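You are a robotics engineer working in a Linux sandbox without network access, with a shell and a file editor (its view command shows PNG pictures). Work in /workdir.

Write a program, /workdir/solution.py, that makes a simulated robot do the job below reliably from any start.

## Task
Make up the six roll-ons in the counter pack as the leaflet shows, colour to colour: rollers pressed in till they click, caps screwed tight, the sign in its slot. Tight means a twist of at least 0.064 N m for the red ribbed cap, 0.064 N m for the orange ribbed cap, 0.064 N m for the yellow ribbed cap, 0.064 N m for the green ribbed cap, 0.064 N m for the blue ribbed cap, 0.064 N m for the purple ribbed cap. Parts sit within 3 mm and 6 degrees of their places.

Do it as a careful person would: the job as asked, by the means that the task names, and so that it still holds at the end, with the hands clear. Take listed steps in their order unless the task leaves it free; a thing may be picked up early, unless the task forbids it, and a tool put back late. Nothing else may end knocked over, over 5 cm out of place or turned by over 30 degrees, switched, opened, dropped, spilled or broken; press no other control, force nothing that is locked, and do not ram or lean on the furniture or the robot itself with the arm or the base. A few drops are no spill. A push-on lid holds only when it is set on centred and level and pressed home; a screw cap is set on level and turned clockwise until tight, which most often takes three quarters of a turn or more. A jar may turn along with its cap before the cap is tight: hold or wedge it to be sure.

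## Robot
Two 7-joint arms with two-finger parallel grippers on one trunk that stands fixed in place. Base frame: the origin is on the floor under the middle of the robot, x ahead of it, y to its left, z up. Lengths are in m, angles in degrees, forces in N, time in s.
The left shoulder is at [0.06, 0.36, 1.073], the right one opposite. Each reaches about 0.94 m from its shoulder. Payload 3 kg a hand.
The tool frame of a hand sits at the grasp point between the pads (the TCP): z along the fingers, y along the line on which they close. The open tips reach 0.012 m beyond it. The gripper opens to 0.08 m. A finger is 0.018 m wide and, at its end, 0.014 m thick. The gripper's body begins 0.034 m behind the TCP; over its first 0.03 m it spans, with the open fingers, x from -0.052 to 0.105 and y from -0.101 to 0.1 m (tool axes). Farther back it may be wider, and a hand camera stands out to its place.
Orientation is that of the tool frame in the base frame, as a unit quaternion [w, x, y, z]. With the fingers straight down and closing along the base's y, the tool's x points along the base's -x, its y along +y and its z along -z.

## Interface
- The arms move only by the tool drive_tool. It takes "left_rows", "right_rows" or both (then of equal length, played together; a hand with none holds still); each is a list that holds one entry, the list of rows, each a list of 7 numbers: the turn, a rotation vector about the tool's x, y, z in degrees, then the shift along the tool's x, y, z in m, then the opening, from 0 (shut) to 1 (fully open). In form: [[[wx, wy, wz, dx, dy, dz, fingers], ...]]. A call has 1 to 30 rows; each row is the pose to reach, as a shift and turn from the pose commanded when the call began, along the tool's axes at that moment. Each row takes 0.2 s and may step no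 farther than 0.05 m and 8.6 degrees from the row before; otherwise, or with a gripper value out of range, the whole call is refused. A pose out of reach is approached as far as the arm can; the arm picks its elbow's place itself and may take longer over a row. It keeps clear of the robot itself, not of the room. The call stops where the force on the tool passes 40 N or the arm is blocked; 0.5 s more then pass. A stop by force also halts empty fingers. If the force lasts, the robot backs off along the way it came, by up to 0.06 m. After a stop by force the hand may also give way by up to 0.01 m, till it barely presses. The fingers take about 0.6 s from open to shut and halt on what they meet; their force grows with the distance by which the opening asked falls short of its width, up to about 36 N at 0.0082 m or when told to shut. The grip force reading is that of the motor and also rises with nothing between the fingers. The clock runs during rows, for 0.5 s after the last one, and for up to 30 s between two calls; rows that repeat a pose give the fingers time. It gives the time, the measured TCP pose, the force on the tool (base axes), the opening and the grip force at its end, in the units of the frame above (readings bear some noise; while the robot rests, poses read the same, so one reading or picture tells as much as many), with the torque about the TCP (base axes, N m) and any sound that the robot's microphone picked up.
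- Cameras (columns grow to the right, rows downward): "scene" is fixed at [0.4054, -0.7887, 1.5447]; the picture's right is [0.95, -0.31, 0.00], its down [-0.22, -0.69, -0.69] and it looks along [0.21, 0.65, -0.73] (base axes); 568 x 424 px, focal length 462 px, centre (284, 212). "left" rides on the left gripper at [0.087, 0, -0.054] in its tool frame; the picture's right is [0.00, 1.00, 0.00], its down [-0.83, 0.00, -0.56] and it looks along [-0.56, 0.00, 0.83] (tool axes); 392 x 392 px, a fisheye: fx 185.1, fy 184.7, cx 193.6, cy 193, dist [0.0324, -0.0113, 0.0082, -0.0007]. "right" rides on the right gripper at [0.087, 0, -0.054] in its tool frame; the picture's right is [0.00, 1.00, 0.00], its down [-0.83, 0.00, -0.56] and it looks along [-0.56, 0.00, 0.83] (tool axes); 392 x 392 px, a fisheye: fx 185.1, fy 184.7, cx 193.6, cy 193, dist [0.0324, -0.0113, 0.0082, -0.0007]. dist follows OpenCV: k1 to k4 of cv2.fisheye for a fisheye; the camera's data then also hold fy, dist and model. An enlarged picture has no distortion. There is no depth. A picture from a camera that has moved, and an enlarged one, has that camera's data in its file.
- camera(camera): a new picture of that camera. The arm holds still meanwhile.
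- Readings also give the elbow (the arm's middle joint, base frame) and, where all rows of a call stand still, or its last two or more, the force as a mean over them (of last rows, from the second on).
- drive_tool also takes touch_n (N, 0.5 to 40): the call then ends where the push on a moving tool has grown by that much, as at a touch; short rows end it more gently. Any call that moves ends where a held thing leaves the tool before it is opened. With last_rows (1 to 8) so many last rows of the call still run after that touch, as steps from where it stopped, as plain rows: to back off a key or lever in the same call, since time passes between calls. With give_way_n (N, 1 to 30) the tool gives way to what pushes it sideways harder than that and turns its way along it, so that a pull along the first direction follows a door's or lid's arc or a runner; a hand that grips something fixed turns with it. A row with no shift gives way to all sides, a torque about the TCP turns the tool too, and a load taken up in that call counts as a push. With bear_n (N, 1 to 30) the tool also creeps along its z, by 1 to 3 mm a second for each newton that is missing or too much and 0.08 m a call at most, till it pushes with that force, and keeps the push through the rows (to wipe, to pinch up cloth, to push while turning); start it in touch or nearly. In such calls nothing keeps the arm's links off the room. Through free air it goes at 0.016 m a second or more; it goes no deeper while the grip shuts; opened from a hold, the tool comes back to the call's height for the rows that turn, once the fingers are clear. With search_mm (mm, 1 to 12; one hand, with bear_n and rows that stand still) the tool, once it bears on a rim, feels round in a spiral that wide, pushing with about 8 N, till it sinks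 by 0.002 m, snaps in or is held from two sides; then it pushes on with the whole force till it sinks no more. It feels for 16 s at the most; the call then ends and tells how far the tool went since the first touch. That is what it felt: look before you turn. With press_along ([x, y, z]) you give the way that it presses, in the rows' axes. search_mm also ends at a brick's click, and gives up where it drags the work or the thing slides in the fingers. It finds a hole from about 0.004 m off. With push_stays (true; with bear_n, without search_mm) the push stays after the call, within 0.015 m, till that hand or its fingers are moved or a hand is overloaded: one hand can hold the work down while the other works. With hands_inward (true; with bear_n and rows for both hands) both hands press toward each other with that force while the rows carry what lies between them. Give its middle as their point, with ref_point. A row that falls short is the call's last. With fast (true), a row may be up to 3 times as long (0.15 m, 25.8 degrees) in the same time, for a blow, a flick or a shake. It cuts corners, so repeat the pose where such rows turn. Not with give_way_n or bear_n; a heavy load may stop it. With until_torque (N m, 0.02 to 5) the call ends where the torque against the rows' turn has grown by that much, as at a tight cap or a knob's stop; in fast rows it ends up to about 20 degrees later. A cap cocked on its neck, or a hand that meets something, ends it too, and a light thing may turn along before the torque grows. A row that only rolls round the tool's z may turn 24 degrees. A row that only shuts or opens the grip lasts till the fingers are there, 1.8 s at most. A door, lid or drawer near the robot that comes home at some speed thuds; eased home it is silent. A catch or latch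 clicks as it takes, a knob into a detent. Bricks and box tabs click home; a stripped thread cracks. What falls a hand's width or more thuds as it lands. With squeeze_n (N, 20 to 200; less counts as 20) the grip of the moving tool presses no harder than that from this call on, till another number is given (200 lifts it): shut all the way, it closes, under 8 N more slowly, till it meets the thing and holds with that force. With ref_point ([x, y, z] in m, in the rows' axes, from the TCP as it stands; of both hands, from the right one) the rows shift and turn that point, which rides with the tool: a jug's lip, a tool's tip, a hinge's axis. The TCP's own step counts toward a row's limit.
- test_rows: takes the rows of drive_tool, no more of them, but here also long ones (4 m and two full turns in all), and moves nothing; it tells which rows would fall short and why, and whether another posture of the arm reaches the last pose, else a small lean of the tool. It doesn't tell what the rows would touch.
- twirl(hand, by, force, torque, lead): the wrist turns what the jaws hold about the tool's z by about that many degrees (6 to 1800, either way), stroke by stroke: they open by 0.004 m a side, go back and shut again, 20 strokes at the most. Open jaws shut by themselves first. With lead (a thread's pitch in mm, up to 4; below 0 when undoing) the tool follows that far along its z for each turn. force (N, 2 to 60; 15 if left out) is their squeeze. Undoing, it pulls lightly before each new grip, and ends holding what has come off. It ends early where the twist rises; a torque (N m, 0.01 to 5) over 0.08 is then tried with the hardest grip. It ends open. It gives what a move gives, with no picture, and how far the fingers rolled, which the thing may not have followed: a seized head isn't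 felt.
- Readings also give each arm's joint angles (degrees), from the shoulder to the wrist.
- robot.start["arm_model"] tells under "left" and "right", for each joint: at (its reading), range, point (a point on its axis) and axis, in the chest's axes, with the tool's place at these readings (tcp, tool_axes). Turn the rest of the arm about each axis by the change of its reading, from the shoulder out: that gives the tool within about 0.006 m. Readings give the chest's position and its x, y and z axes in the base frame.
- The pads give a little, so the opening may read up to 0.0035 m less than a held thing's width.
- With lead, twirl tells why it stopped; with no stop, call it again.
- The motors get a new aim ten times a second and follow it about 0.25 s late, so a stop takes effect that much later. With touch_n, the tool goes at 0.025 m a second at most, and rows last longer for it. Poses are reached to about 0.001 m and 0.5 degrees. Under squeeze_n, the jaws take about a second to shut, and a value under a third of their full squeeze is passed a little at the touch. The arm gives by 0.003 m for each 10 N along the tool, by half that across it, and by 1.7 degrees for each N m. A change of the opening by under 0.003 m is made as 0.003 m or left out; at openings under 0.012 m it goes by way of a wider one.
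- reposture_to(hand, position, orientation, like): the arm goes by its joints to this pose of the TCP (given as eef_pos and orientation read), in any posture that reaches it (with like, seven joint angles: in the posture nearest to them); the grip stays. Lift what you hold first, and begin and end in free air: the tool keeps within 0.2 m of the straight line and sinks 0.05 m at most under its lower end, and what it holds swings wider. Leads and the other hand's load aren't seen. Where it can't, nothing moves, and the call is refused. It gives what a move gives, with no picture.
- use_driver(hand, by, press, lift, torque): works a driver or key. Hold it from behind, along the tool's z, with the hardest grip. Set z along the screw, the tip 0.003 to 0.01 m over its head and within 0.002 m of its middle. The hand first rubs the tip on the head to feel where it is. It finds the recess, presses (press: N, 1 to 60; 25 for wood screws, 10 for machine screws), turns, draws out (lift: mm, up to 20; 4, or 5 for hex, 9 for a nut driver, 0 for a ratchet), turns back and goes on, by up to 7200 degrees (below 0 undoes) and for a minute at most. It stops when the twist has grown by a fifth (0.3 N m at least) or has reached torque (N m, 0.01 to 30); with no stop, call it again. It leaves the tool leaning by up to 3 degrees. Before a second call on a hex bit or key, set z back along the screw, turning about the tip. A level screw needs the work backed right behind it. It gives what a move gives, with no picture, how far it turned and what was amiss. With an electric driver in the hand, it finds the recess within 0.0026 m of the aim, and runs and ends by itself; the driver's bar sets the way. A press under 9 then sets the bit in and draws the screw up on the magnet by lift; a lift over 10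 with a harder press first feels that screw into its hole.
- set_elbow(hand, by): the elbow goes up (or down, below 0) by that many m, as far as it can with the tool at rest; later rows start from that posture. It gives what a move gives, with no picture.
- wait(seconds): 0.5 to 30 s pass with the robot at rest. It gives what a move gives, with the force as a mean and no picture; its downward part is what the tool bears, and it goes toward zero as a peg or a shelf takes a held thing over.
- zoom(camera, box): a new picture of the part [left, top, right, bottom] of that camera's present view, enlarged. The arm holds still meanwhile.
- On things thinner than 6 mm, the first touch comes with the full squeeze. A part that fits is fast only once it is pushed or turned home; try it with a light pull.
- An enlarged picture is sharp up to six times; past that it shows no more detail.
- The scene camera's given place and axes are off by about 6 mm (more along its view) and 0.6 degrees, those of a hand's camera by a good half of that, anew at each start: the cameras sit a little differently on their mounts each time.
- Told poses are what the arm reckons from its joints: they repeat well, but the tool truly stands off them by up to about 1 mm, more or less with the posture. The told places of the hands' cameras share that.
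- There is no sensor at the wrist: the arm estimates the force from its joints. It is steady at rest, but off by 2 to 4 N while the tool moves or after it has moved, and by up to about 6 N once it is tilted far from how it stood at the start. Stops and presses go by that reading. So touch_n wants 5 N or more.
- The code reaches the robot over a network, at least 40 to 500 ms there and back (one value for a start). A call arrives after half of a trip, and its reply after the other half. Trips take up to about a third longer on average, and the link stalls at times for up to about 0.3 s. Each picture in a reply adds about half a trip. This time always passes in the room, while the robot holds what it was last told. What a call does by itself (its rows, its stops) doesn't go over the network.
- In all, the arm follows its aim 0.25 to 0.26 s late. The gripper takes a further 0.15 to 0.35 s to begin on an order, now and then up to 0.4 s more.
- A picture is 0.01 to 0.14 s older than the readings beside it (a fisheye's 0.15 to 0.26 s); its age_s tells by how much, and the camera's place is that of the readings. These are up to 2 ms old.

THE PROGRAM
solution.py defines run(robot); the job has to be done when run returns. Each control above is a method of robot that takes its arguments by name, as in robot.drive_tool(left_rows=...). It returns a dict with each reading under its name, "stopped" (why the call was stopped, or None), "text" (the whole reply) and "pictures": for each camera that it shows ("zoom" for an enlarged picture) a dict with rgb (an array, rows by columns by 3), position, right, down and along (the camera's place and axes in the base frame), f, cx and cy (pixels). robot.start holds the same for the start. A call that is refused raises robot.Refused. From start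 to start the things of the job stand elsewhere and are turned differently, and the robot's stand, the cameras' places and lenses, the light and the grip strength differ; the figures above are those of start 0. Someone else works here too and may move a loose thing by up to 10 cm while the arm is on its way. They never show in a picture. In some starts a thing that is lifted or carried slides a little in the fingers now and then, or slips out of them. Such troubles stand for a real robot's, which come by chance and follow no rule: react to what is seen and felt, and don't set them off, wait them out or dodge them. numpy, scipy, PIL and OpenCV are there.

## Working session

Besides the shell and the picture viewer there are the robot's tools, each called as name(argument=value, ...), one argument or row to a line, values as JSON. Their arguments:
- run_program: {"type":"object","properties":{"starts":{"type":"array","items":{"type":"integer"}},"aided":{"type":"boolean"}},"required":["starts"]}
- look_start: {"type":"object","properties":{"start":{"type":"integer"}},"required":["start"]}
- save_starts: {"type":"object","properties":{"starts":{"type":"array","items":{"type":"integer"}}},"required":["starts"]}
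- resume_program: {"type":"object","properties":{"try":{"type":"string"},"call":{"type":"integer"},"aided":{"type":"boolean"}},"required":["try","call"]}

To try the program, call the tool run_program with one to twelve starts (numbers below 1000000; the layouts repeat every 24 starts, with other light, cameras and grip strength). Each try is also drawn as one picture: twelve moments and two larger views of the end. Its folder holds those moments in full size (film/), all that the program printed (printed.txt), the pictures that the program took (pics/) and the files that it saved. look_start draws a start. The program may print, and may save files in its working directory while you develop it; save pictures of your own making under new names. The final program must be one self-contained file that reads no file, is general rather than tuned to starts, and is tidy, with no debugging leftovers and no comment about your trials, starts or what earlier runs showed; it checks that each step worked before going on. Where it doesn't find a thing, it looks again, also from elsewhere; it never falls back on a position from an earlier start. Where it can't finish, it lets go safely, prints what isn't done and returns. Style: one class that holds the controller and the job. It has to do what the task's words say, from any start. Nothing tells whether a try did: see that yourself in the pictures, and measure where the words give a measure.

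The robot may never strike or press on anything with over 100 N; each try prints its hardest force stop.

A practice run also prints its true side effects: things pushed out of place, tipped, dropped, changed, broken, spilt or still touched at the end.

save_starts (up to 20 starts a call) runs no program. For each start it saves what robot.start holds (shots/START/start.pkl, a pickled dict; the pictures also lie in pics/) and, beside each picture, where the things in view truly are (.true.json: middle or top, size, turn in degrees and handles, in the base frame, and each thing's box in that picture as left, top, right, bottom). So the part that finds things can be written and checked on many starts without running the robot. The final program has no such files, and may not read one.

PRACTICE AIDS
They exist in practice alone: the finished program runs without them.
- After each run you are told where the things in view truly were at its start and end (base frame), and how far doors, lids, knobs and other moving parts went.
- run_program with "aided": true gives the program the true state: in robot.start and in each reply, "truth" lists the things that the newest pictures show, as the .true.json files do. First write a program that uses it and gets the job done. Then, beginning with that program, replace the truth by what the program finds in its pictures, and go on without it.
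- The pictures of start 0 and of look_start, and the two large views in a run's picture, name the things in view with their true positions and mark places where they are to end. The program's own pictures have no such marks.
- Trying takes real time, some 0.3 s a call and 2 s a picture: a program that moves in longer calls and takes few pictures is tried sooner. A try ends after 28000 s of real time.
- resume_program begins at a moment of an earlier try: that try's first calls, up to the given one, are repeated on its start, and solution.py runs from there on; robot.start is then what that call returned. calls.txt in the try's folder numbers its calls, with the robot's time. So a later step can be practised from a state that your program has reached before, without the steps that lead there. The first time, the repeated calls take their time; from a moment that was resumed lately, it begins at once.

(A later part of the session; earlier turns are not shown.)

```bash
cd /workdir; wc -l src/*.py; cat src/1_head.py
```

```text
  333 src/1_head.py
  237 src/2_find.py
  421 src/3_plan.py
  514 src/4_job.py
 1505 total
"""Makes up six roll-ons in a counter pack: bottles, roller plugs, screw caps, sign."""
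from itertools import islice, permutations, product
from types import SimpleNamespace as Record

import cv2
import numpy as np
from scipy.ndimage import map_coordinates, percentile_filter
from scipy.optimize import least_squares
from scipy.spatial import KDTree
from scipy.spatial.transform import Rotation

MM = 0.001
UP = np.array([0.0, 0.0, 1.0])
SIDE = {"left": 1, "right": -1}
OTHER = {"left": "right", "right": "left"}
TABLE = 0.74

# Picture labels. The six colours come first, in the order of the pack's holes.
COLOURS = ("red", "orange", "yellow", "green", "blue", "purple")
HUE_LIMITS = (8, 36, 80, 180, 245, 315)
WHITE, BLACK, GREY, CLOTH, UNSEEN = range(6, 11)
CREAM = np.array([1.0, 0.96, 0.86])

# The pack, in its own frame: the origin is the middle of its top.
PACK_TOP, PACK_FLOOR = 0.77, 0.746
PACK_HALF = np.array([95, 62, 15]) * MM
HOLES = np.array([[x, y, 0] for y in (14, -36) for x in (-62, 0, 62)]) * MM
RING_RADIUS = 18.3 * MM
SLOT = np.array([0, 49, 0]) * MM
SIGN_HALF = np.array([75, 1.5, 57.5]) * MM
SIGN_DOTS = np.array([[19.6 * (i - 2.5), 0, -4.2] for i in range(6)]) * MM

# Trays and what is fixed on them (x of the middle, half sizes, height of the top), in the tray's frame.
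TRAY_HALF, TRAY_FLOOR, TRAY_RIM = np.array([140, 130]) * MM, 0.746, 0.750
FITTINGS = {"left": [(0.014, 0.017, 0.095, 0.766), (-0.051, 0.017, 0.095, 0.766), (0.095, 0.012, 0.085, 0.762)],
            "right": [(-0.018, 0.012, 0.085, 0.758), (-0.070, 0.012, 0.085, 0.758)]}
LEAFLET_HALF, LEAFLET_SLOPE = 0.215, 55

# Round parts: (height, radius) in mm from the middle, upward as they are assembled.
PROFILES = {
    "bottle": [(-32, 9.6), (18.5, 9.9), (21.5, 7.1), (32, 7.0)],
    "plug": [(-10.4, 4.3), (-9.6, 5), (-2.1, 5), (-2, 7.2), (6.5, 7.2), (8.5, 5.2), (10.2, 2.5)],
    "cap": [(-14, 10.5), (13.2, 10.5), (14, 9.8)],
}

SEAT = {"bottle": 0.778, "plug": 0.8125, "cap": 0.814}  # Height of the middle in the finished pack.
GRIP_ABOVE = {"bottle": (0.014, 0.019), "plug": (0.0105,), "cap": (0.015,)}  # TCP from the middle, upright.
GRIP_BELOW = {"bottle": 0.012, "plug": 0.012, "cap": 0.008}  # The same crosswise, to hand over.
PROUD = {"bottle": 0, "plug": 0.0015, "cap": 0.006}  # Height above the seat at which a part first rests.
ENTRY = {"bottle": 0.024, "plug": 0.007, "cap": 0.018}  # Its way down to there from the mouth that it enters.
PLUG_TOP, CAP_TOP = 0.823, 0.828
OPENINGS = {"bottle": {"direct": (17, 22), "hand over": (17, 22), "fetch": (11, 70)},  # What a good grip reads, in mm.
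            "plug": {"direct": (11.5, 15), "hand over": (7, 10), "fetch": (6, 25)},
            "cap": {"direct": (18, 22), "hand over": (18, 22), "fetch": (16, 37)}}

# The arms.
SHOULDER = np.array([0.06, 0.36, 1.073])
ARM_LENGTH, WRIST_BEHIND, WRIST_ASIDE, WRIST_RADIUS, WRIST_RANGE = 0.719, 0.207, 0.088, 0.075, 148
UPRIGHT_REACH, FULL_OPENING, PRESS_WIDTH, FINGERTIP, STROKE = 0.775, 0.08, 0.072, 0.012, 270

# Plan views of the table: corner, cell size and number of cells.
PLAN_CORNER, CELL, PLAN_SIZE = np.array([0.44, -0.74]), 2 * MM, (330, 760)
LEVER = 0.1  # Fits count an angle as the arc it makes at this radius.
SIGN_PLAY = np.array([[1, 0, 0, 0, 0, 0], [0, 1, 0, 0, 0, 0], [0, 0, 0, 0, 0, 1], [0, -SIGN_HALF[2] / LEVER, 0, 1, 0, 0]])

CAMERA_PLACE, CAMERA_TILT = np.array([0.0866, 0, -0.0537]), 34.2
CAMERA_AXES = Rotation.from_euler("zy", [90, -CAMERA_TILT], degrees=True).as_matrix()

# Places for the left hand; the right one's are mirrored.
PARK = np.array([0.45, 0.45, 1.08])
SURVEY_EYES = np.array([[0.55, 0.33, 1.15], [0.70, 0.12, 1.15], [0.90, 0.30, 1.15], [0.79, 0.55, 1.15]])
SURVEY_AIM = np.array([0.74, 0.33, 0.75])
SURVEY_TILES = np.array([[x, y, 0.75] for y in (0.10, 0.33, 0.56) for x in (0.63, 0.85)])


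def unit(v):
    return v / np.linalg.norm(v, axis=-1, keepdims=True)


def turn(axis, degrees):
    """Matrix of a turn about the axis 'x', 'y' or 'z'."""
    return Rotation.from_euler(axis, degrees, degrees=True).as_matrix()


def tool_axes(yaw, pitch=0, roll=0):
    """Fingers down, camera looking along the yaw; a positive pitch lowers the camera."""
    return turn("z", yaw) @ np.diag([-1.0, 1, -1]) @ turn("y", -pitch) @ turn("x", roll)


def frame_about(axis):
    """Right-handed axes whose third is the given one."""
    first = unit(np.cross(np.eye(3)[np.argmin(abs(axis))], axis))
    return np.column_stack([first, np.cross(axis, first), axis])


def circle(count):
    angle = np.arange(count) * 2 * np.pi / count
    return np.column_stack([np.cos(angle), np.sin(angle), np.zeros(count)])


def lattice(*ranges):
    return np.stack(np.meshgrid(*ranges, indexing="ij"), -1).reshape(-1, len(ranges))


def signed_distance(mask):
    """Distance in pixels from the mask's edge, negative inside."""
    mask = mask.astype(np.uint8)
    outside, inside = (cv2.distanceTransform(m, cv2.DIST_L2, 5) for m in (1 - mask, mask))
    return np.clip(np.where(mask, 0.5 - inside, outside - 0.5), -1e3, 1e3)


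def make_shape(profile, step=0.1):
    """A body of revolution: its distance table, points on its skin and points within."""
    height, radius = np.array(profile, float).T
    along, across = np.mgrid[-45:45:step, 0:25:step]
    solid = (along >= height[0]) & (along <= height[-1]) & (across <= np.interp(along, height, radius))
    rings = np.union1d(height, np.linspace(height[0], height[-1], 12))
    skin = [circle(24) * np.interp(h, height, radius) + h * UP for h in rings]
    core = [circle(5) * (np.interp(h, height, radius) - 2) + h * UP
            for h in np.linspace(height[0] + 2, height[-1] - 3, 6)]
    return Record(table=signed_distance(solid) * step * MM, step=step * MM, half=-height[0] * MM,
                  radius=radius.max() * MM, skin=np.vstack(skin) * MM, core=np.vstack(core) * MM)


SHAPES = {kind: make_shape(profile) for kind, profile in PROFILES.items()}


def part_distance(part, points):
    """Signed distance of points from a round part."""
    shape, offset = SHAPES[part.kind], points - part.centre
    along = offset @ part.axis
    across = np.sqrt(np.maximum((offset ** 2).sum(-1) - along ** 2, 0))
    row, column = np.clip(along, -0.044, 0.044), np.minimum(across, 0.024)
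    near = shape.table[np.rint((row + 0.045) / shape.step).astype(int), np.rint(column / shape.step).astype(int)]
    return near + np.hypot(along - row, across - column)


def outline(part, eye):
    """Points of a round part that lie on its silhouette as seen from the eye."""
    points = SHAPES[part.kind].skin @ frame_about(part.axis).T + part.centre
    reach = np.array([1, 2, 3.5, 5, 8, 12, 17, 24, 33]) * MM
    rays = points[:, None] + np.r_[-reach, reach][:, None] * unit(points - eye)[:, None]
    return points[part_distance(part, rays).min(1) > -0.15 * MM]


def project(shot, points):
    """Pixel (column, row) and depth of points."""
    seen = (points - shot.eye) @ shot.axes
    depth = np.maximum(seen[..., 2], 0.005)
    return shot.centre + shot.f * seen[..., :2] / depth[..., None], depth


def on_level(shot, pixels, height):
    """Where the rays through these pixels meet a level plane."""
    rays = np.c_[(pixels - shot.centre) / shot.f, np.ones(len(pixels))] @ shot.axes.T
    return shot.eye + rays * (height - shot.eye[2]) / np.minimum(rays[:, 2:], -1e-3)


def lookup(shot, image, points, outside):
    """The image's value at each point."""
    pixel = np.floor(project(shot, points)[0]).astype(int)
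    within = ((pixel >= 2) & (pixel < len(image) - 2)).all(-1)
    pixel[~within] = 0
    values = image[pixel[..., 1], pixel[..., 0]]
    values[~within] = outside
    return values


def classify(rgb, white, scale):
    """Label of each pixel, given the camera's white and the picture's pixels per metre."""
    smooth = cv2.GaussianBlur(rgb.astype(np.float32), (0, 0), 0.8) / white.astype(np.float32)
    hue, saturation, value = cv2.split(cv2.cvtColor(smooth, cv2.COLOR_RGB2HSV))
    red, green, blue = cv2.split(smooth)
    cloth = 2 * green - red - blue > 0.17 * value
    vivid = (saturation > 0.4) & (saturation * value > 0.1)
    ground = cv2.resize(np.where(cloth, 0.62 * value, value), (20, 20), interpolation=cv2.INTER_AREA)
    ground = percentile_filter(ground, 45, size=int(np.clip(0.09 * scale * 20 / len(rgb), 5, 19)))
    bright = value / (cv2.resize(cv2.GaussianBlur(ground, (0, 0), 1), value.shape) + 0.01)
    window = np.ones((2 * int(min(5 * MM * scale, 25)) + 1,) * 2)
    peak = cv2.dilate(np.where(cloth | vivid, 0, bright), window)
    glaring = cv2.dilate(cv2.blur(rgb.max(2), (3, 3)), window) > 235
    pale = (peak > np.where(glaring, 1.25, 1.6)) & (bright > np.maximum(0.58 * peak, 0.7 + 0.3 * peak))
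    labels = np.select([vivid, cloth, pale, bright < 0.72],
                       [np.digitize(hue, HUE_LIMITS) % 6, CLOTH, WHITE, BLACK], GREY)
    return labels.astype(np.uint8)


def disc(radius):
    return cv2.getStructuringElement(cv2.MORPH_ELLIPSE, (2 * int(radius) + 1,) * 2)


def filled(mask):
    contours = cv2.findContours(mask.astype(np.uint8), cv2.RETR_EXTERNAL, cv2.CHAIN_APPROX_SIMPLE)[0]
    return cv2.drawContours(np.zeros(mask.shape, np.uint8), [c for c in contours if cv2.contourArea(c) > 20], -1, 1, -1)


def patches(shot, label):
    """The patches that bear a label, each out to where its colour is half way to that of its background."""
    span = np.clip(1.5 * MM * shot.scale, 3, 8)
    own = (shot.labels == label).astype(np.uint8)
    core = filled(cv2.morphologyEx(own, cv2.MORPH_CLOSE, disc(1 if label == WHITE else span)))
    near, rgb = cv2.dilate(core, disc(span)), shot.rgb.astype(np.float32)

    def mean_colour(mask):
        total = cv2.GaussianBlur(np.dstack([rgb * mask[..., None], mask]), (0, 0), span)
        return total[..., :3] / (total[..., 3:] + 1e-6)

    outside = mean_colour(1 - near)
    contrast = mean_colour(own) - outside
    share = ((rgb - outside) * contrast).sum(-1) / ((contrast ** 2).sum(-1) + 1)
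    fringe = (near > 0) & (share > (0.33 if label == WHITE else 0.5)) & (shot.labels != UNSEEN)
    return filled(cv2.morphologyEx(fringe | cv2.erode(core, disc(1)), cv2.MORPH_OPEN, disc(1)))


def edge_gap(shot, label, points):
    """How far (m) points seem to lie outside the patches that bear a label."""
    if label not in shot.gaps:
        shot.gaps[label] = cv2.GaussianBlur(signed_distance(patches(shot, label)), (0, 0), 0.8)
    pixel, depth = project(shot, points)
    return map_coordinates(shot.gaps[label], pixel.T[::-1] - 0.5, order=1, mode="nearest") * depth / shot.f


def settle(residuals, start, tolerance):
    """Robust least squares; the parameters are scaled like metres."""
    return least_squares(residuals, start, loss="cauchy", f_scale=tolerance, x_scale=MM,
                         xtol=1e-4, ftol=1e-4, max_nfev=12).x


def hand_boxes(width):
    """The hand as boxes in its tool frame: (middles, half sizes, axes); the fingers come first."""
    y = width / MM / 2
    rows = [(0, side * (y + a), z, *half, 0) for a, z, half in
            ((7, 2.5, (9, 7, 9.5)), (14.5, -11, (9.5, 5.5, 4)), (18, -24.5, (10.5, 7.5, 9.5))) for side in (1, -1)]
    rows += [(0, 0, -42, 20.5, 102, 8, 0), (0, 0, -60, 24.5, 102, 10, 0), (0, 0, -89, 32, 102, 19, 0),
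             (-40.5, 0, -62.5, 11.5, 16, 17.5, 0), (92.5, 0, -64.5, 12.5, 13, 12.5, -34),
             (58, 0, -82, 30, 5, 5, -20), (0, 0, -160, 48, 95, 52, 0)]
    rows = np.array(rows, float)
    return rows[:, :3] * MM, rows[:, 3:6] * MM, turn("y", rows[:, 6])


def hand_corners(width):
    middles, halves, axes = hand_boxes(width)
    return middles[:, None] + (lattice(*[(-1, 1)] * 3) * halves[:, None]) @ axes.transpose(0, 2, 1)


def develop(shot, mount, white):
    """Gives a picture its corrected camera and its labels, with the hand blanked out."""
    shot.eye, shot.axes = remounted(shot, mount).eye, remounted(shot, mount).axes
    shot.labels, shot.gaps = classify(shot.rgb, white, shot.scale), {}
    blank = np.zeros_like(shot.labels)
    for corners in hand_corners(shot.width)[:7]:
        pixels = project(shot, corners @ shot.tool.axes.T + shot.tool.place)[0]
        cv2.fillConvexPoly(blank, cv2.convexHull(np.rint(pixels).astype(np.int32)), 1)
    span = 2 * int(0.008 * shot.f) + 1
    shot.labels[cv2.dilate(blank, np.ones((span, span))) > 0] = UNSEEN


def remounted(shot, mount):
    """The shot's camera, moved from its told place by a shift and a small turn."""
    return Record(**{**vars(shot), "eye": shot.told_eye + shot.told_axes @ mount[:3],
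                     "axes": shot.told_axes @ Rotation.from_rotvec(mount[3:] / LEVER).as_matrix()})


def plan_view(shots, height):
    """For each cell of a level plane, the share of the pictures that show each label there."""
    counts = np.zeros((PLAN_SIZE[0] * PLAN_SIZE[1], UNSEEN + 1), np.float32)
    for shot in shots:
        lens = np.array([[shot.f, 0, shot.centre[0] - 0.5], [0, shot.f, shot.centre[1] - 0.5], [0, 0, 1]])
        plane = np.column_stack([(0, CELL, 0), (CELL, 0, 0), np.r_[PLAN_CORNER, height] - shot.eye])
        labels = cv2.warpPerspective(shot.labels, lens @ shot.axes.T @ plane, PLAN_SIZE[::-1], borderValue=UNSEEN,
                                     flags=cv2.INTER_NEAREST | cv2.WARP_INVERSE_MAP).ravel()
        seen = np.flatnonzero(labels != UNSEEN)
        counts[seen, labels[seen]] += 1
    return (counts / np.maximum(counts.sum(1, keepdims=True), 2)).reshape(*PLAN_SIZE, -1)


def match(plan, points, layers, xs, ys, yaws):
    """The pose (x, y, yaw) at which points meet the highest values in their layers of a plan."""
    for _ in range(3):
        middles, best = lattice(xs, ys), (-np.inf,)
        for yaw in yaws:
            cells = np.rint((middles[:, None] + (points @ turn("z", yaw).T)[:, :2] - PLAN_CORNER) / CELL).astype(int)
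            cells = np.clip(cells, 0, np.array(PLAN_SIZE) - 1)
            scores = plan[cells[..., 0], cells[..., 1], layers].mean(1)
            best = max(best, (scores.max(), *middles[scores.argmax()], yaw))
        xs, ys, yaws = (middle + (old[1] - old[0]) * np.arange(-1, 1.1, 1 / 3)
                        for middle, old in zip(best[1:], (xs, ys, yaws)))
    return best[0], np.array(best[1:])


def level_pose(x, y, yaw, height):
    return Record(place=np.array([x, y, height]), axes=turn("z", yaw), yaw=yaw)


def placed(pose, points):
    return points @ pose.axes.T + pose.place


def local(pose, points):
    return (points - pose.place) @ pose.axes


def ring_rims(pack):
    return placed(pack, HOLES[:, None] + RING_RADIUS * circle(24))


def fit_pack(pack, shots, parts, mount=None):
    """Fits the pack's pose to its rings, and the camera's mount too if one is given.

    Returns the pose, the mount and, for each picture, the share of the rims that fit.
    """
    def gaps(x):
        pose = level_pose(x[0], x[1], np.degrees(x[2] / LEVER), PACK_TOP + (0 if mount is None else x[3]))
        views = shots if mount is None else [remounted(shot, x[4:]) for shot in shots]
        return pose, views, np.array([[edge_gap(view, colour, rim) for colour, rim in enumerate(ring_rims(pose))]
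                                      for view in views]).reshape(len(shots), -1)

    x = np.r_[pack.place[:2], np.radians(pack.yaw) * LEVER, [] if mount is None else np.r_[0, mount]]
    for tolerance in (4, 1, 0.3):
        pose, views, _ = gaps(x)
        rims = ring_rims(pose).reshape(-1, 3)
        seen = np.array([in_view(view, rims) & unhidden(view.eye, rims, parts) for view in views])
        x = settle(lambda x: (gaps(x)[2] * seen).ravel(), x, tolerance * MM)
    pose, _, misfit = gaps(x)
    return pose, x[4:], ((abs(misfit) < 0.8 * MM) & seen).sum(1) / np.maximum(seen.sum(1), 30)


def find_pack(shots):
    rings = (HOLES[:, None] + 0.015 * circle(8)).reshape(-1, 3)
    plan = cv2.GaussianBlur(plan_view(shots, PACK_TOP)[..., :6].copy(), (0, 0), 1.5)
    score, pose = match(plan, rings, np.repeat(range(6), 8), np.arange(0.52, 0.95, 0.008),
                        np.arange(-0.35, 0.5, 0.008), np.arange(-180, 180, 8))
    return level_pose(*pose, PACK_TOP) if score > 0.15 else None
```

```bash
cd /workdir; cat src/4_job.py
```

```text
class Job:
    """The controller and the job. A step that has not worked raises RuntimeError, and run() recovers."""

    def __init__(self, robot):
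        self.robot, self.readings = robot, dict(robot.start)
        self.lens = {hand: robot.start["pictures"][hand] for hand in SIDE}
        self.aim = {hand: self.pose(hand) for hand in SIDE}
        self.width = dict.fromkeys(SIDE, FULL_OPENING)
        self.held = dict.fromkeys(SIDE)
        self.mount = {hand: np.zeros(6) for hand in SIDE}
        self.white = {hand: np.full(3, 190.0) for hand in SIDE}
        self.calibrated, self.room, self.tray_homes = False, None, None
        self.done, self.fast = [], []  # (kind, hole) of the parts put in, and of those pressed or screwed home
        self.sign_in = False
        self.steps_left = 90

    # Moving

    def pose(self, hand):
        w, x, y, z = self.readings[f"{hand}_orientation"]
        return Record(place=np.array(self.readings[f"{hand}_eef_pos"]),
                      axes=Rotation.from_quat([x, y, z, w]).as_matrix())

    def opening(self, hand):
        return self.readings[f"{hand}_opening"]

    def drive(self, hand, poses, **options):
        """Plays poses as rows. Returns the reply to the last call."""
        for first in range(0, len(poses), 30):
            start, chunk = self.aim[hand], poses[first:first + 30]
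            rows = [[*Rotation.from_matrix(start.axes.T @ pose.axes).as_rotvec(degrees=True),
                     *local(start, pose.place), self.width[hand] / FULL_OPENING] for pose in chunk]
            reply = self.robot.drive_tool(**{f"{hand}_rows": [np.round(rows, 6).tolist()]}, **options)
            self.readings.update(reply)
            astray = reply["stopped"] or "out of reach" in reply["text"]
            self.aim[hand] = self.pose(hand) if astray or "bear_n" in options else chunk[-1]
            if astray:
                break
        return reply

    def go(self, hand, goal, step=0.04, linger=0):
        """Moves straight through free air; with linger, stays that many rows for the arm to come to rest."""
        reply = self.drive(hand, route(hand, self.aim[hand], goal, step) + [goal] * linger)
        if linger:
            self.aim[hand] = self.pose(hand)
        if self.held[hand] and self.opening(hand) < max(self.held[hand].grip - 2.5 * MM, self.held[hand].grip / 2):
            self.held[hand] = None
            raise RuntimeError("a part slipped out of the fingers")
        if reply["stopped"] or np.linalg.norm(self.pose(hand).place - goal.place) > 0.02:
            raise RuntimeError(f"the {hand} hand did not get there ({reply['stopped'] or 'out of reach'})")

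    def arrive(self, hand, goal, step=0.02):
        """Moves, comes to rest and takes out what error is left."""
        for _ in range(3):
            self.go(hand, goal, step, linger=6)
            pose = self.pose(hand)
            error, twist = np.linalg.norm(pose.place - goal.place), abs(pose.axes - goal.axes).max()
            if error < 0.25 * MM and twist < 0.004:
                return
        if error > 2 * MM:
            raise RuntimeError(f"the {hand} hand did not settle")

    def touch(self, hand, goal, force=7):
        """Moves slowly until something is felt. Returns how far short of the goal the hand is."""
        self.drive(hand, route(hand, self.aim[hand], goal, 3 * MM), touch_n=force)
        return np.linalg.norm(self.pose(hand).place - goal.place)

    def bear(self, hand, force, still, poses=(), **options):
        """Presses along the fingers, first at rest for some rows, then through the poses."""
        return self.drive(hand, [self.aim[hand]] * still + list(poses), bear_n=force, **options)

    def grip(self, hand, width):
        self.width[hand] = min(width, FULL_OPENING)
        self.drive(hand, [self.aim[hand]])
        return self.opening(hand)

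    def rise(self, hand, height):
        if height > self.aim[hand].place[2] + MM:
            self.go(hand, at_least(self.aim[hand], height), 0.025)

    def cruise_height(self, hand, goal):
        """The least height that the hand must keep for it and its load to clear everything on the way."""
        start, held, points = self.aim[hand], self.held[hand], obstacles(self.room)
        tree = KDTree(points)

        def is_clear(pose):
            if headroom(self.room, pose, FULL_OPENING) < 0.02 or clearance(hand, pose, FULL_OPENING, points) < 0.015:
                return False
            load = load_points(pose, held)
            return not len(load) or (load[:, 2].min() > TRAY_RIM + 0.012 and tree.query(load)[0].min() > 0.012)

        for height in np.arange(0.785, 1.05, 0.015):
            first, last = at_least(start, height), at_least(goal, height)
            if all(map(is_clear, [first] + route(hand, first, last, 0.02))):
                break
        return height

    def travel(self, hand, goal, width=None, linger=0):
        """Goes up, across and down to a goal, and sets the opening on the way."""
        height = self.cruise_height(hand, goal)
        self.rise(hand, height)
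        self.width[hand] = self.width[hand] if width is None else width
        if height > goal.place[2]:
            self.go(hand, at_least(goal, height))
        self.go(hand, goal, 0.025 if height > goal.place[2] else 0.04, linger)

    def park(self, hand):
        place = PARK * [1, SIDE[hand], 1]
        if np.linalg.norm(self.aim[hand].place - place) > 0.03:
            self.rise(hand, 0.97)
            self.go(hand, Record(place=place, axes=tool_axes(-45 * SIDE[hand])), 0.048)

    def take_turn(self, hand):
        """Clears the table of the other arm."""
        self.park(OTHER[hand])

    # Looking

    def look(self, hand, point, half):
        """An enlarged picture of what lies within half a width of a point."""
        tool, lens = self.pose(hand), self.lens[hand]
        ray = (local(tool, point) - CAMERA_PLACE) @ CAMERA_AXES
        aside = np.hypot(*ray[:2]) + 1e-9
        middle = [lens["cx"], lens["cy"]] + lens["f"] * np.arctan2(aside, ray[2]) * ray[:2] / aside
        span = lens["f"] * half / np.linalg.norm(ray)
        box = np.clip(np.r_[middle - span, middle + span], 0, len(lens["rgb"]))
        picture = self.robot.zoom(camera=hand, box=np.rint(box).astype(int).tolist())["pictures"]["zoom"]
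        axes = Rotation.from_matrix(np.column_stack([picture[name] for name in ("right", "down", "along")])).as_matrix()
        shot = Record(hand=hand, rgb=np.asarray(picture["rgb"]), told_eye=np.array(picture["position"]), told_axes=axes,
                      f=picture["f"], centre=np.array([picture["cx"], picture["cy"]]), tool=tool,
                      scale=picture["f"] / np.linalg.norm(ray), width=self.opening(hand))
        develop(shot, self.mount[hand], self.white[hand])
        return shot

    def in_pack(self):
        return [seated(self.room.pack, kind, hole) for kind, hole in self.done]

    def survey(self):
        """Looks over the whole table with both hands and finds everything on it."""
        shots, eyes = [], SURVEY_EYES + np.random.default_rng(self.steps_left).uniform(-0.015, 0.015, (4, 3))
        for hand, side in SIDE.items():
            self.take_turn(hand)
            self.rise(hand, 1.0)
            self.width[hand] = 0 if self.held[hand] else FULL_OPENING
            for eye in eyes:
                self.go(hand, camera_pose(eye * [1, side, 1], SURVEY_AIM * [1, side, 1]), linger=8)
                shots += [self.look(hand, tile * [1, side, 1], 0.14) for tile in SURVEY_TILES]
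        pack = find_pack(shots)
        if pack is None:
            raise RuntimeError("the pack was not found")
        if not self.calibrated:
            pack = self.calibrate(pack, shots)
        room = find_furniture(shots)
        room.done, room.pack = self.done, pack
        for _ in range(2):
            room.pack = fit_pack(room.pack, showing(shots, pack.place),
                                 [seated(room.pack, *entry) for entry in self.done])[0]
        in_holder = not self.sign_in and not any(held and held.kind == "sign" for held in self.held.values())
        room.sign = find_sign(shots[:len(shots) // 2], room.trays["left"]) if in_holder else None
        wanted = [(kind, None if kind == "plug" else hole) for kind in SHAPES for hole in range(6)
                  if (kind, hole) not in self.done]
        for held in filter(None, self.held.values()):
            if (held.kind, held.colour) in wanted:
                wanted.remove((held.kind, held.colour))
        room.parts = find_loose(shots, room, wanted)
        self.room, self.tray_homes = room, self.tray_homes or dict(room.trays)

    def calibrate(self, pack, survey):
        """Finds each camera's white and its true place on the hand from views of the pack."""
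        room = find_furniture(survey)
        room.pack, room.done, room.parts = pack, [], []
        room.sign = upright_sign(room.trays["left"])
        self.room = room
        for hand in ("right", "left"):
            self.take_turn(hand)
            views = list(viewpoints(hand, pack.place, (0.18, 0.22, 0.27, 0.33), (10, 34, 55), obstacles(room)))
            shots = []
            for view in sorted(spread_out(views, 8), key=lambda view: attitude(hand, view.pose)[1]):
                self.travel(hand, view.pose, linger=8)
                shots.append(self.look(hand, pack.place, 0.11))
            blank = placed(pack, lattice([-0.031, 0.031], [-0.04, -0.01, 0.02], [0]))
            tones = np.vstack([lookup(shot, shot.rgb.astype(float), blank, np.nan) for shot in shots])
            self.white[hand] = np.nanmedian(tones, 0) / CREAM
            afar = [shot for shot in survey if shot.hand == hand]
            for shot in shots + afar:
                develop(shot, self.mount[hand], self.white[hand])
            pack, mount, quality = fit_pack(pack, shots + showing(afar, pack.place), [], self.mount[hand])
            if np.sort(quality[:len(shots)])[1] < 0.5:
                raise RuntimeError("the views of the pack disagree")
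            self.mount[hand] = mount
            for shot in afar:
                develop(shot, mount, self.white[hand])
        self.calibrated = True
        return level_pose(*pack.place[:2], pack.yaw, PACK_TOP)

    def sight_pack(self, hand):
        """Corrects the pack's pose from where the hand is."""
        held = [in_room(self.pose(hand), self.held[hand])] if self.held[hand] and self.held[hand].kind != "sign" else []
        shot = self.look(hand, self.room.pack.place, 0.11)
        pack, _, quality = fit_pack(self.room.pack, [shot], self.in_pack() + held)
        if quality[0] < 0.5:
            raise RuntimeError("the pack is not where it was")
        self.room.pack = pack

    def inspect(self, grasp):
        """Takes a close look at the part that is to be grasped and returns it as it is found."""
        hand, part, room, shots = grasp.hand, grasp.part, self.room, []
        self.take_turn(hand)
        for pose in view_pair(hand, part, room, grasp.pose):
            self.travel(hand, pose, FULL_OPENING, linger=8)
            shots.append(self.look(hand, part.centre, SHAPES[part.kind].half + 0.035))
        others = [other for other in room.parts if other is not part]
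        found = [fit for fit in find_parts(part.kind, part.colour, shots, room)
                 if fit.quality > 0.4 and all(part_distance(other, fit.centre) > 0 for other in others)]
        if not found:
            raise RuntimeError(f"the {part.kind} is not where it was")
        fit = max(found, key=lambda fit: fit.quality - 10 * np.linalg.norm(fit.centre - part.centre))
        room.parts = others + [fit]
        return fit

    # Handling

    def pick(self, grasp):
        hand, part = grasp.hand, grasp.part
        self.take_turn(hand)
        above = shifted(grasp.pose, max(skin(part)[:, 2].max() + 0.025 - grasp.pose.place[2], 0.03) * UP)
        self.travel(hand, above, grasp.width)
        self.arrive(hand, above)
        shot = self.look(hand, part.centre, SHAPES[part.kind].half + 0.015)
        core = SHAPES[part.kind].core @ frame_about(part.axis).T + part.centre
        if in_view(shot, core, self.room.sign).mean() > 0.6 and coverage([shot], label_of(part), core, self.room.sign) < 0.3:
            raise RuntimeError(f"the {part.kind} has moved")
        if self.touch(hand, grasp.pose, 8) > 4 * MM:
            raise RuntimeError(f"the fingers met something beside the {part.kind}")
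        self.room.parts = [other for other in self.room.parts if other is not part]
        self.close_on(hand, grasp.held, *OPENINGS[part.kind][grasp.way])
        self.rise(hand, above.place[2])

    def close_on(self, hand, held, least, most):
        """Shuts the fingers on a thing and checks its width."""
        width = self.width[hand]
        opening = self.grip(hand, 0)
        if not least * MM < opening < most * MM:
            self.grip(hand, width)
            raise RuntimeError(f"the grip on the {held.kind} reads {opening / MM:.1f} mm")
        self.held[hand] = Record(**{**vars(held), "grip": opening})

    def release(self, hand, gap=4 * MM):
        self.held[hand] = None
        self.grip(hand, self.opening(hand) + 2 * gap + MM)

    def hand_over(self, giver):
        """The other hand takes the held part by its top."""
        taker, held, poses = OTHER[giver], self.held[giver], meeting(self.room)
        aside = {hand: np.array([0, 0.11 * side, 0]) for hand, side in SIDE.items()}
        self.travel(giver, shifted(poses[giver], aside[giver]))
        self.travel(taker, shifted(poses[taker], aside[taker]), 2 * SHAPES[held.kind].radius + 0.012)
        self.arrive(giver, poses[giver], 0.03)
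        taken = taken_over(held)
        goal = carrying(taken, poses[taker].axes, placed(self.pose(giver), held.centre))
        ready = shifted(goal, -0.035 * goal.axes[:, 2])
        try:
            self.arrive(taker, ready, 0.03)
            if self.touch(taker, goal) > 4 * MM:
                raise RuntimeError("the hands met")
            self.close_on(taker, taken, *OPENINGS[held.kind]["direct"])
            self.release(giver, 5 * MM)
        finally:
            leaving = giver if self.held[taker] else taker
            back = shifted(self.aim[leaving], -0.05 * self.aim[leaving].axes[:, 2])
            self.go(leaving, back, 0.015)
            self.go(leaving, shifted(back, aside[leaving]))
            self.park(leaving)
        return taker

    def hole_for(self, part):
        if part.kind != "plug":
            return part.colour
        holes = [hole for hole in range(6) if ("plug", hole) not in self.done]
        return min(holes, key=lambda hole: placed(self.room.pack, HOLES[hole])[1], default=0)

    def set_down(self, hand):
        """Leaves the held part in the open, so that it can be taken in a better way."""
        held, room = self.held[hand], self.room
        self.take_turn(hand)
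        poses = list(islice(resting_places(hand, held, self.aim[hand].place, room), 150))
        if not poses:
            raise RuntimeError(f"there is no room to set the {held.kind} down")

        def is_handy(pose):
            grasp = best_grasp(in_room(pose, held), self.hole_for(held), room, fetch=False)
            return grasp is not None and grasp.merit > 0.5

        pose = next(filter(is_handy, poses), poses[0])
        self.travel(hand, shifted(pose, 0.012 * UP), linger=4)
        self.touch(hand, pose, 6)
        self.release(hand)
        room.parts.append(in_room(pose, held))
        self.rise(hand, pose.place[2] + 0.04)

    def slide(self, pose, spots, shift, *moving):
        """Presses the fingertips on a loose thing's top and draws it along."""
        hand, tool = pressing(pose, spots, shift, self.room, *moving)
        if hand is None:
            raise RuntimeError("there is no place to press on what has to slide")
        self.take_turn(hand)
        self.travel(hand, tool, PRESS_WIDTH, linger=4)
        if self.touch(hand, shifted(tool, -0.013 * UP)) < MM:
            raise RuntimeError("what has to slide is not there")
        self.bear(hand, 14, 5, [shifted(self.aim[hand], share * shift) for share in np.linspace(0, 1, 25)])
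        self.rise(hand, self.aim[hand].place[2] + 0.03)
        return hand

    def slide_tray(self, side, shift):
        tray, (x, _, _, top) = self.room.trays[side], FITTINGS[side][1]
        self.slide(tray, [(x, y, top, 0) for y in (0, -0.04, 0.04)], shift, tray, *riders(self.room, side))
        self.survey()

    def bring_pack_near(self):
        for _ in range(3):
            pack, shift = self.room.pack, pack_shift(self.room)
            reach = np.linalg.norm((placed(pack, np.vstack([HOLES, SLOT])) - shoulder("left"))[:, :2], axis=1).max()
            if np.linalg.norm(shift) < (0.035 if reach < UPRIGHT_REACH + 0.008 else MM):
                return
            spots = [(0, y, PACK_TOP, 90) for y in (-0.011, 0.037)] + [(x, -0.005, PACK_TOP, 0) for x in (-0.031, 0.031)]
            spots += [(x, y, PACK_TOP, yaw) for x, y, yaw in
                      ((-0.084, 0, 0), (0.084, 0, 0), (-0.04, -0.011, 90), (0.04, -0.011, 90))]
            hand = self.slide(pack, spots, shift, pack)
            self.room.pack = level_pose(*(pack.place + shift)[:2], pack.yaw, PACK_TOP)
            views = viewpoints(hand, self.room.pack.place, (0.28, 0.34), (15, 30), obstacles(self.room))
            view = min(views, key=lambda view: abs(attitude(hand, view.pose)[1] - attitude(hand, self.aim[hand])[1]))
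            self.travel(hand, view.pose, FULL_OPENING, linger=8)
            self.room.pack = find_pack([self.look(hand, self.room.pack.place, 0.15)] * 2) or self.room.pack
            self.sight_pack(hand)

    # The job

    def put_in(self, hand, hole):
        """Sets the held part into or onto its place in the pack."""
        held = self.held[hand]
        for _ in range(3):
            goal = setting(hand, held, hole, self.room)
            if goal is None:
                raise RuntimeError("the hole is out of reach")
            self.travel(hand, shifted(goal, (0.885 - goal.place[2]) * UP), linger=8)
            self.sight_pack(hand)
            goal = carrying(held, goal.axes, seated(self.room.pack, held.kind, hole).centre + PROUD[held.kind] * UP)
            self.arrive(hand, shifted(goal, (ENTRY[held.kind] + 5 * MM) * UP))
            deepest = shifted(goal, -5 * MM * UP)
            if self.touch(hand, deepest) > 5 * MM + ENTRY[held.kind] / 2:
                self.bear(hand, 10, 2, search_mm=4, press_along=(-UP @ goal.axes).tolist())
                self.touch(hand, shifted(self.aim[hand], (deepest.place[2] - self.aim[hand].place[2]) * UP))
            if self.pose(hand).place[2] - goal.place[2] < ENTRY[held.kind] / 2:
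                self.release(hand)
                self.done.append((held.kind, hole))
                self.rise(hand, goal.place[2] + 0.03)
                return
        raise RuntimeError(f"the {held.kind} does not go in")

    def feel_top(self, hand, hole, height):
        """Brings the shut fingertips down on what stands in a hole. Returns the height of its top."""
        goal = Record(place=placed(self.room.pack, HOLES[hole]) * (1 - UP) + (height + FINGERTIP) * UP,
                      axes=tool_axes(attitude(hand, self.aim[hand])[1]))
        self.travel(hand, shifted(goal, 0.015 * UP), 0)
        self.arrive(hand, shifted(goal, 0.009 * UP))
        self.touch(hand, shifted(goal, -6 * MM * UP), 6)
        return self.pose(hand).place[2] - FINGERTIP

    def press_plug(self, hand, hole):
        self.feel_top(hand, hole, PLUG_TOP)
        for force in (25, 33):
            if self.bear(hand, force, 10).get("heard"):
                break
        self.rise(hand, PLUG_TOP + 0.04)

    def screw_cap(self, hand, hole):
        middle = seated(self.room.pack, "cap", hole).centre
        for stroke, force in enumerate((12, 12, 14, 28)):
            place = middle + (max(6 - 2.2 * stroke, 0) + 8) * MM * UP
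            yaw = easy_yaw(hand, Record(place=place))
            start = Record(place=place, axes=tool_axes(yaw + STROKE / 2))
            if not stroke:
                self.travel(hand, shifted(start, 0.025 * UP), 0.031)
            self.arrive(hand, start, 0.01)
            self.close_on(hand, Record(kind="cap", colour=hole), *OPENINGS["cap"]["direct"])
            self.held[hand] = None
            start = self.aim[hand]
            self.bear(hand, force, 5, [Record(place=start.place, axes=start.axes @ turn("z", angle))
                                       for angle in np.linspace(0, STROKE, 25)])
            self.release(hand, 5 * MM)
        self.rise(hand, middle[2] + 0.045)
        self.feel_top(hand, hole, CAP_TOP)
        self.rise(hand, CAP_TOP + 0.04)

    def secure(self, kind, hole):
        spot = placed(self.room.pack, HOLES[hole])
        hand = min(SIDE, key=lambda hand: np.linalg.norm(self.aim[hand].place - spot))
        self.take_turn(hand)
        (self.press_plug if kind == "plug" else self.screw_cap)(hand, hole)
        self.fast.append((kind, hole))

    def make_room(self, parts, merit):
        """Moves a neighbour or a tray, if that gives a grasp with a better merit."""
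        room, options = self.room, []
        for part in parts:
            hole = self.hole_for(part)
            for other in room.parts:
                if other is not part and part_distance(other, part.centre) < 0.04:
                    rest = Record(**{**vars(room), "parts": [one for one in room.parts if one is not other]})
                    after = best_grasp(part, hole, rest)
                    for fetch in [grasp for hand in SIDE for grasp in grasps(hand, other, room, ["fetch"])[:1]]:
                        options += [(min(after.merit, fetch.merit), fetch, None)] if after else []
            index = [other is part for other in room.parts].index(True)
            for side, tray in room.trays.items():
                if box_distance(local(tray, part.centre)[:2], TRAY_HALF) < 0.12:
                    for shift in tray_shifts(room, side):
                        slid = after_slide(room, side, shift)
                        after = best_grasp(slid.parts[index], hole, slid)
                        options += [(after.merit - 1, side, shift)] if after else []
        gain, thing, shift = max(options, key=lambda option: option[0], default=(-np.inf, None, None))
        if gain <= merit + 0.5:
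            return False
        if shift is not None:
            self.slide_tray(thing, shift)
            return True
        other = self.inspect(thing)
        fetch = grasps(thing.hand, other, self.room, ["fetch"])
        if fetch:
            self.pick(fetch[0])
            self.set_down(thing.hand)
        return True

    def advance(self, kind):
        """Puts in the handiest part of a kind, or makes one handier."""
        parts = sorted((part for part in self.room.parts if part.kind == kind), key=lambda part: part.centre[0])
        if not parts:
            raise RuntimeError(f"a {kind} was not found")
        grasp = None
        for fetch, part in product((False, True), parts):
            option = best_grasp(part, self.hole_for(part), self.room, fetch)
            if option and (grasp is None or option.merit > grasp.merit):
                grasp = option
            if grasp and grasp.merit > -1:
                break
        if (grasp is None or grasp.merit < -2.5) and self.make_room(parts, grasp.merit if grasp else -99):
            return
        if grasp is None:
            raise RuntimeError(f"there is no way to grasp a {kind}")
        part = self.inspect(grasp)
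        grasp = best_grasp(part, self.hole_for(part), self.room)
        if grasp is None:
            return
        self.pick(grasp)
        if grasp.way == "fetch":
            self.set_down(grasp.hand)
        else:
            self.put_in(self.hand_over(grasp.hand) if grasp.way == "hand over" else grasp.hand, self.hole_for(part))

    def take_sign(self):
        room = self.room
        self.take_turn("left")
        views = [view for view in viewpoints("left", room.sign.place, (0.3,), (45, 60), obstacles(room))
                 if abs(view.back @ room.sign.axes[:, 1]) > 0.5]
        shots = []
        for view in max(permutations(views, 2), key=lambda pair: abs((pair[0].back - pair[1].back) @ room.sign.axes[:, 0])):
            self.travel("left", view.pose, FULL_OPENING, linger=8)
            shots.append(self.look("left", room.sign.place, 0.1))
        room.sign, quality = fit_sign(room.sign, shots, SIGN_PLAY)
        if quality < 0.5:
            raise RuntimeError("the sign is not where it was")
        grasp = sign_grasp(room)
        self.travel("left", shifted(grasp.pose, -0.04 * grasp.pose.axes[:, 2]), 0.016)
        self.arrive("left", shifted(grasp.pose, -0.035 * grasp.pose.axes[:, 2]))
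        if self.touch("left", grasp.pose) > 4 * MM:
            raise RuntimeError("the fingers met the sign's edge")
        self.close_on("left", grasp.held, 0.7, 5)
        self.go("left", shifted(grasp.pose, -0.03 * grasp.pose.axes[:, 2]), 5 * MM)
        room.sign = None

    def slot_sign(self):
        held = self.held["left"]
        self.travel("left", shifted(sign_setting(held, self.room.pack), 0.075 * UP), linger=8)
        self.sight_pack("left")

    def make_up(self):
        self.bring_pack_near()
        for kind in SHAPES:
            while sum(entry[0] == kind for entry in (self.done if kind == "bottle" else self.fast)) < 6:
                self.steps_left -= 1
                if self.steps_left < 0:
                    raise RuntimeError("too many steps")
                loose = [entry for entry in self.done if entry[0] != "bottle" and entry not in self.fast]
                self.secure(*loose[0]) if loose else self.advance(kind)

    def run(self):
        while self.steps_left > 0:
            try:
                self.survey()
                for hand in SIDE:
                    if self.held[hand]:
                        self.set_down(hand)
                self.make_up()
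                break
            except (RuntimeError, self.robot.Refused) as setback:
                print(f"Setback: {setback}.")
                self.steps_left -= 4
        for hand in SIDE:
            self.park(hand)


def run(robot):
    Job(robot).run()
```

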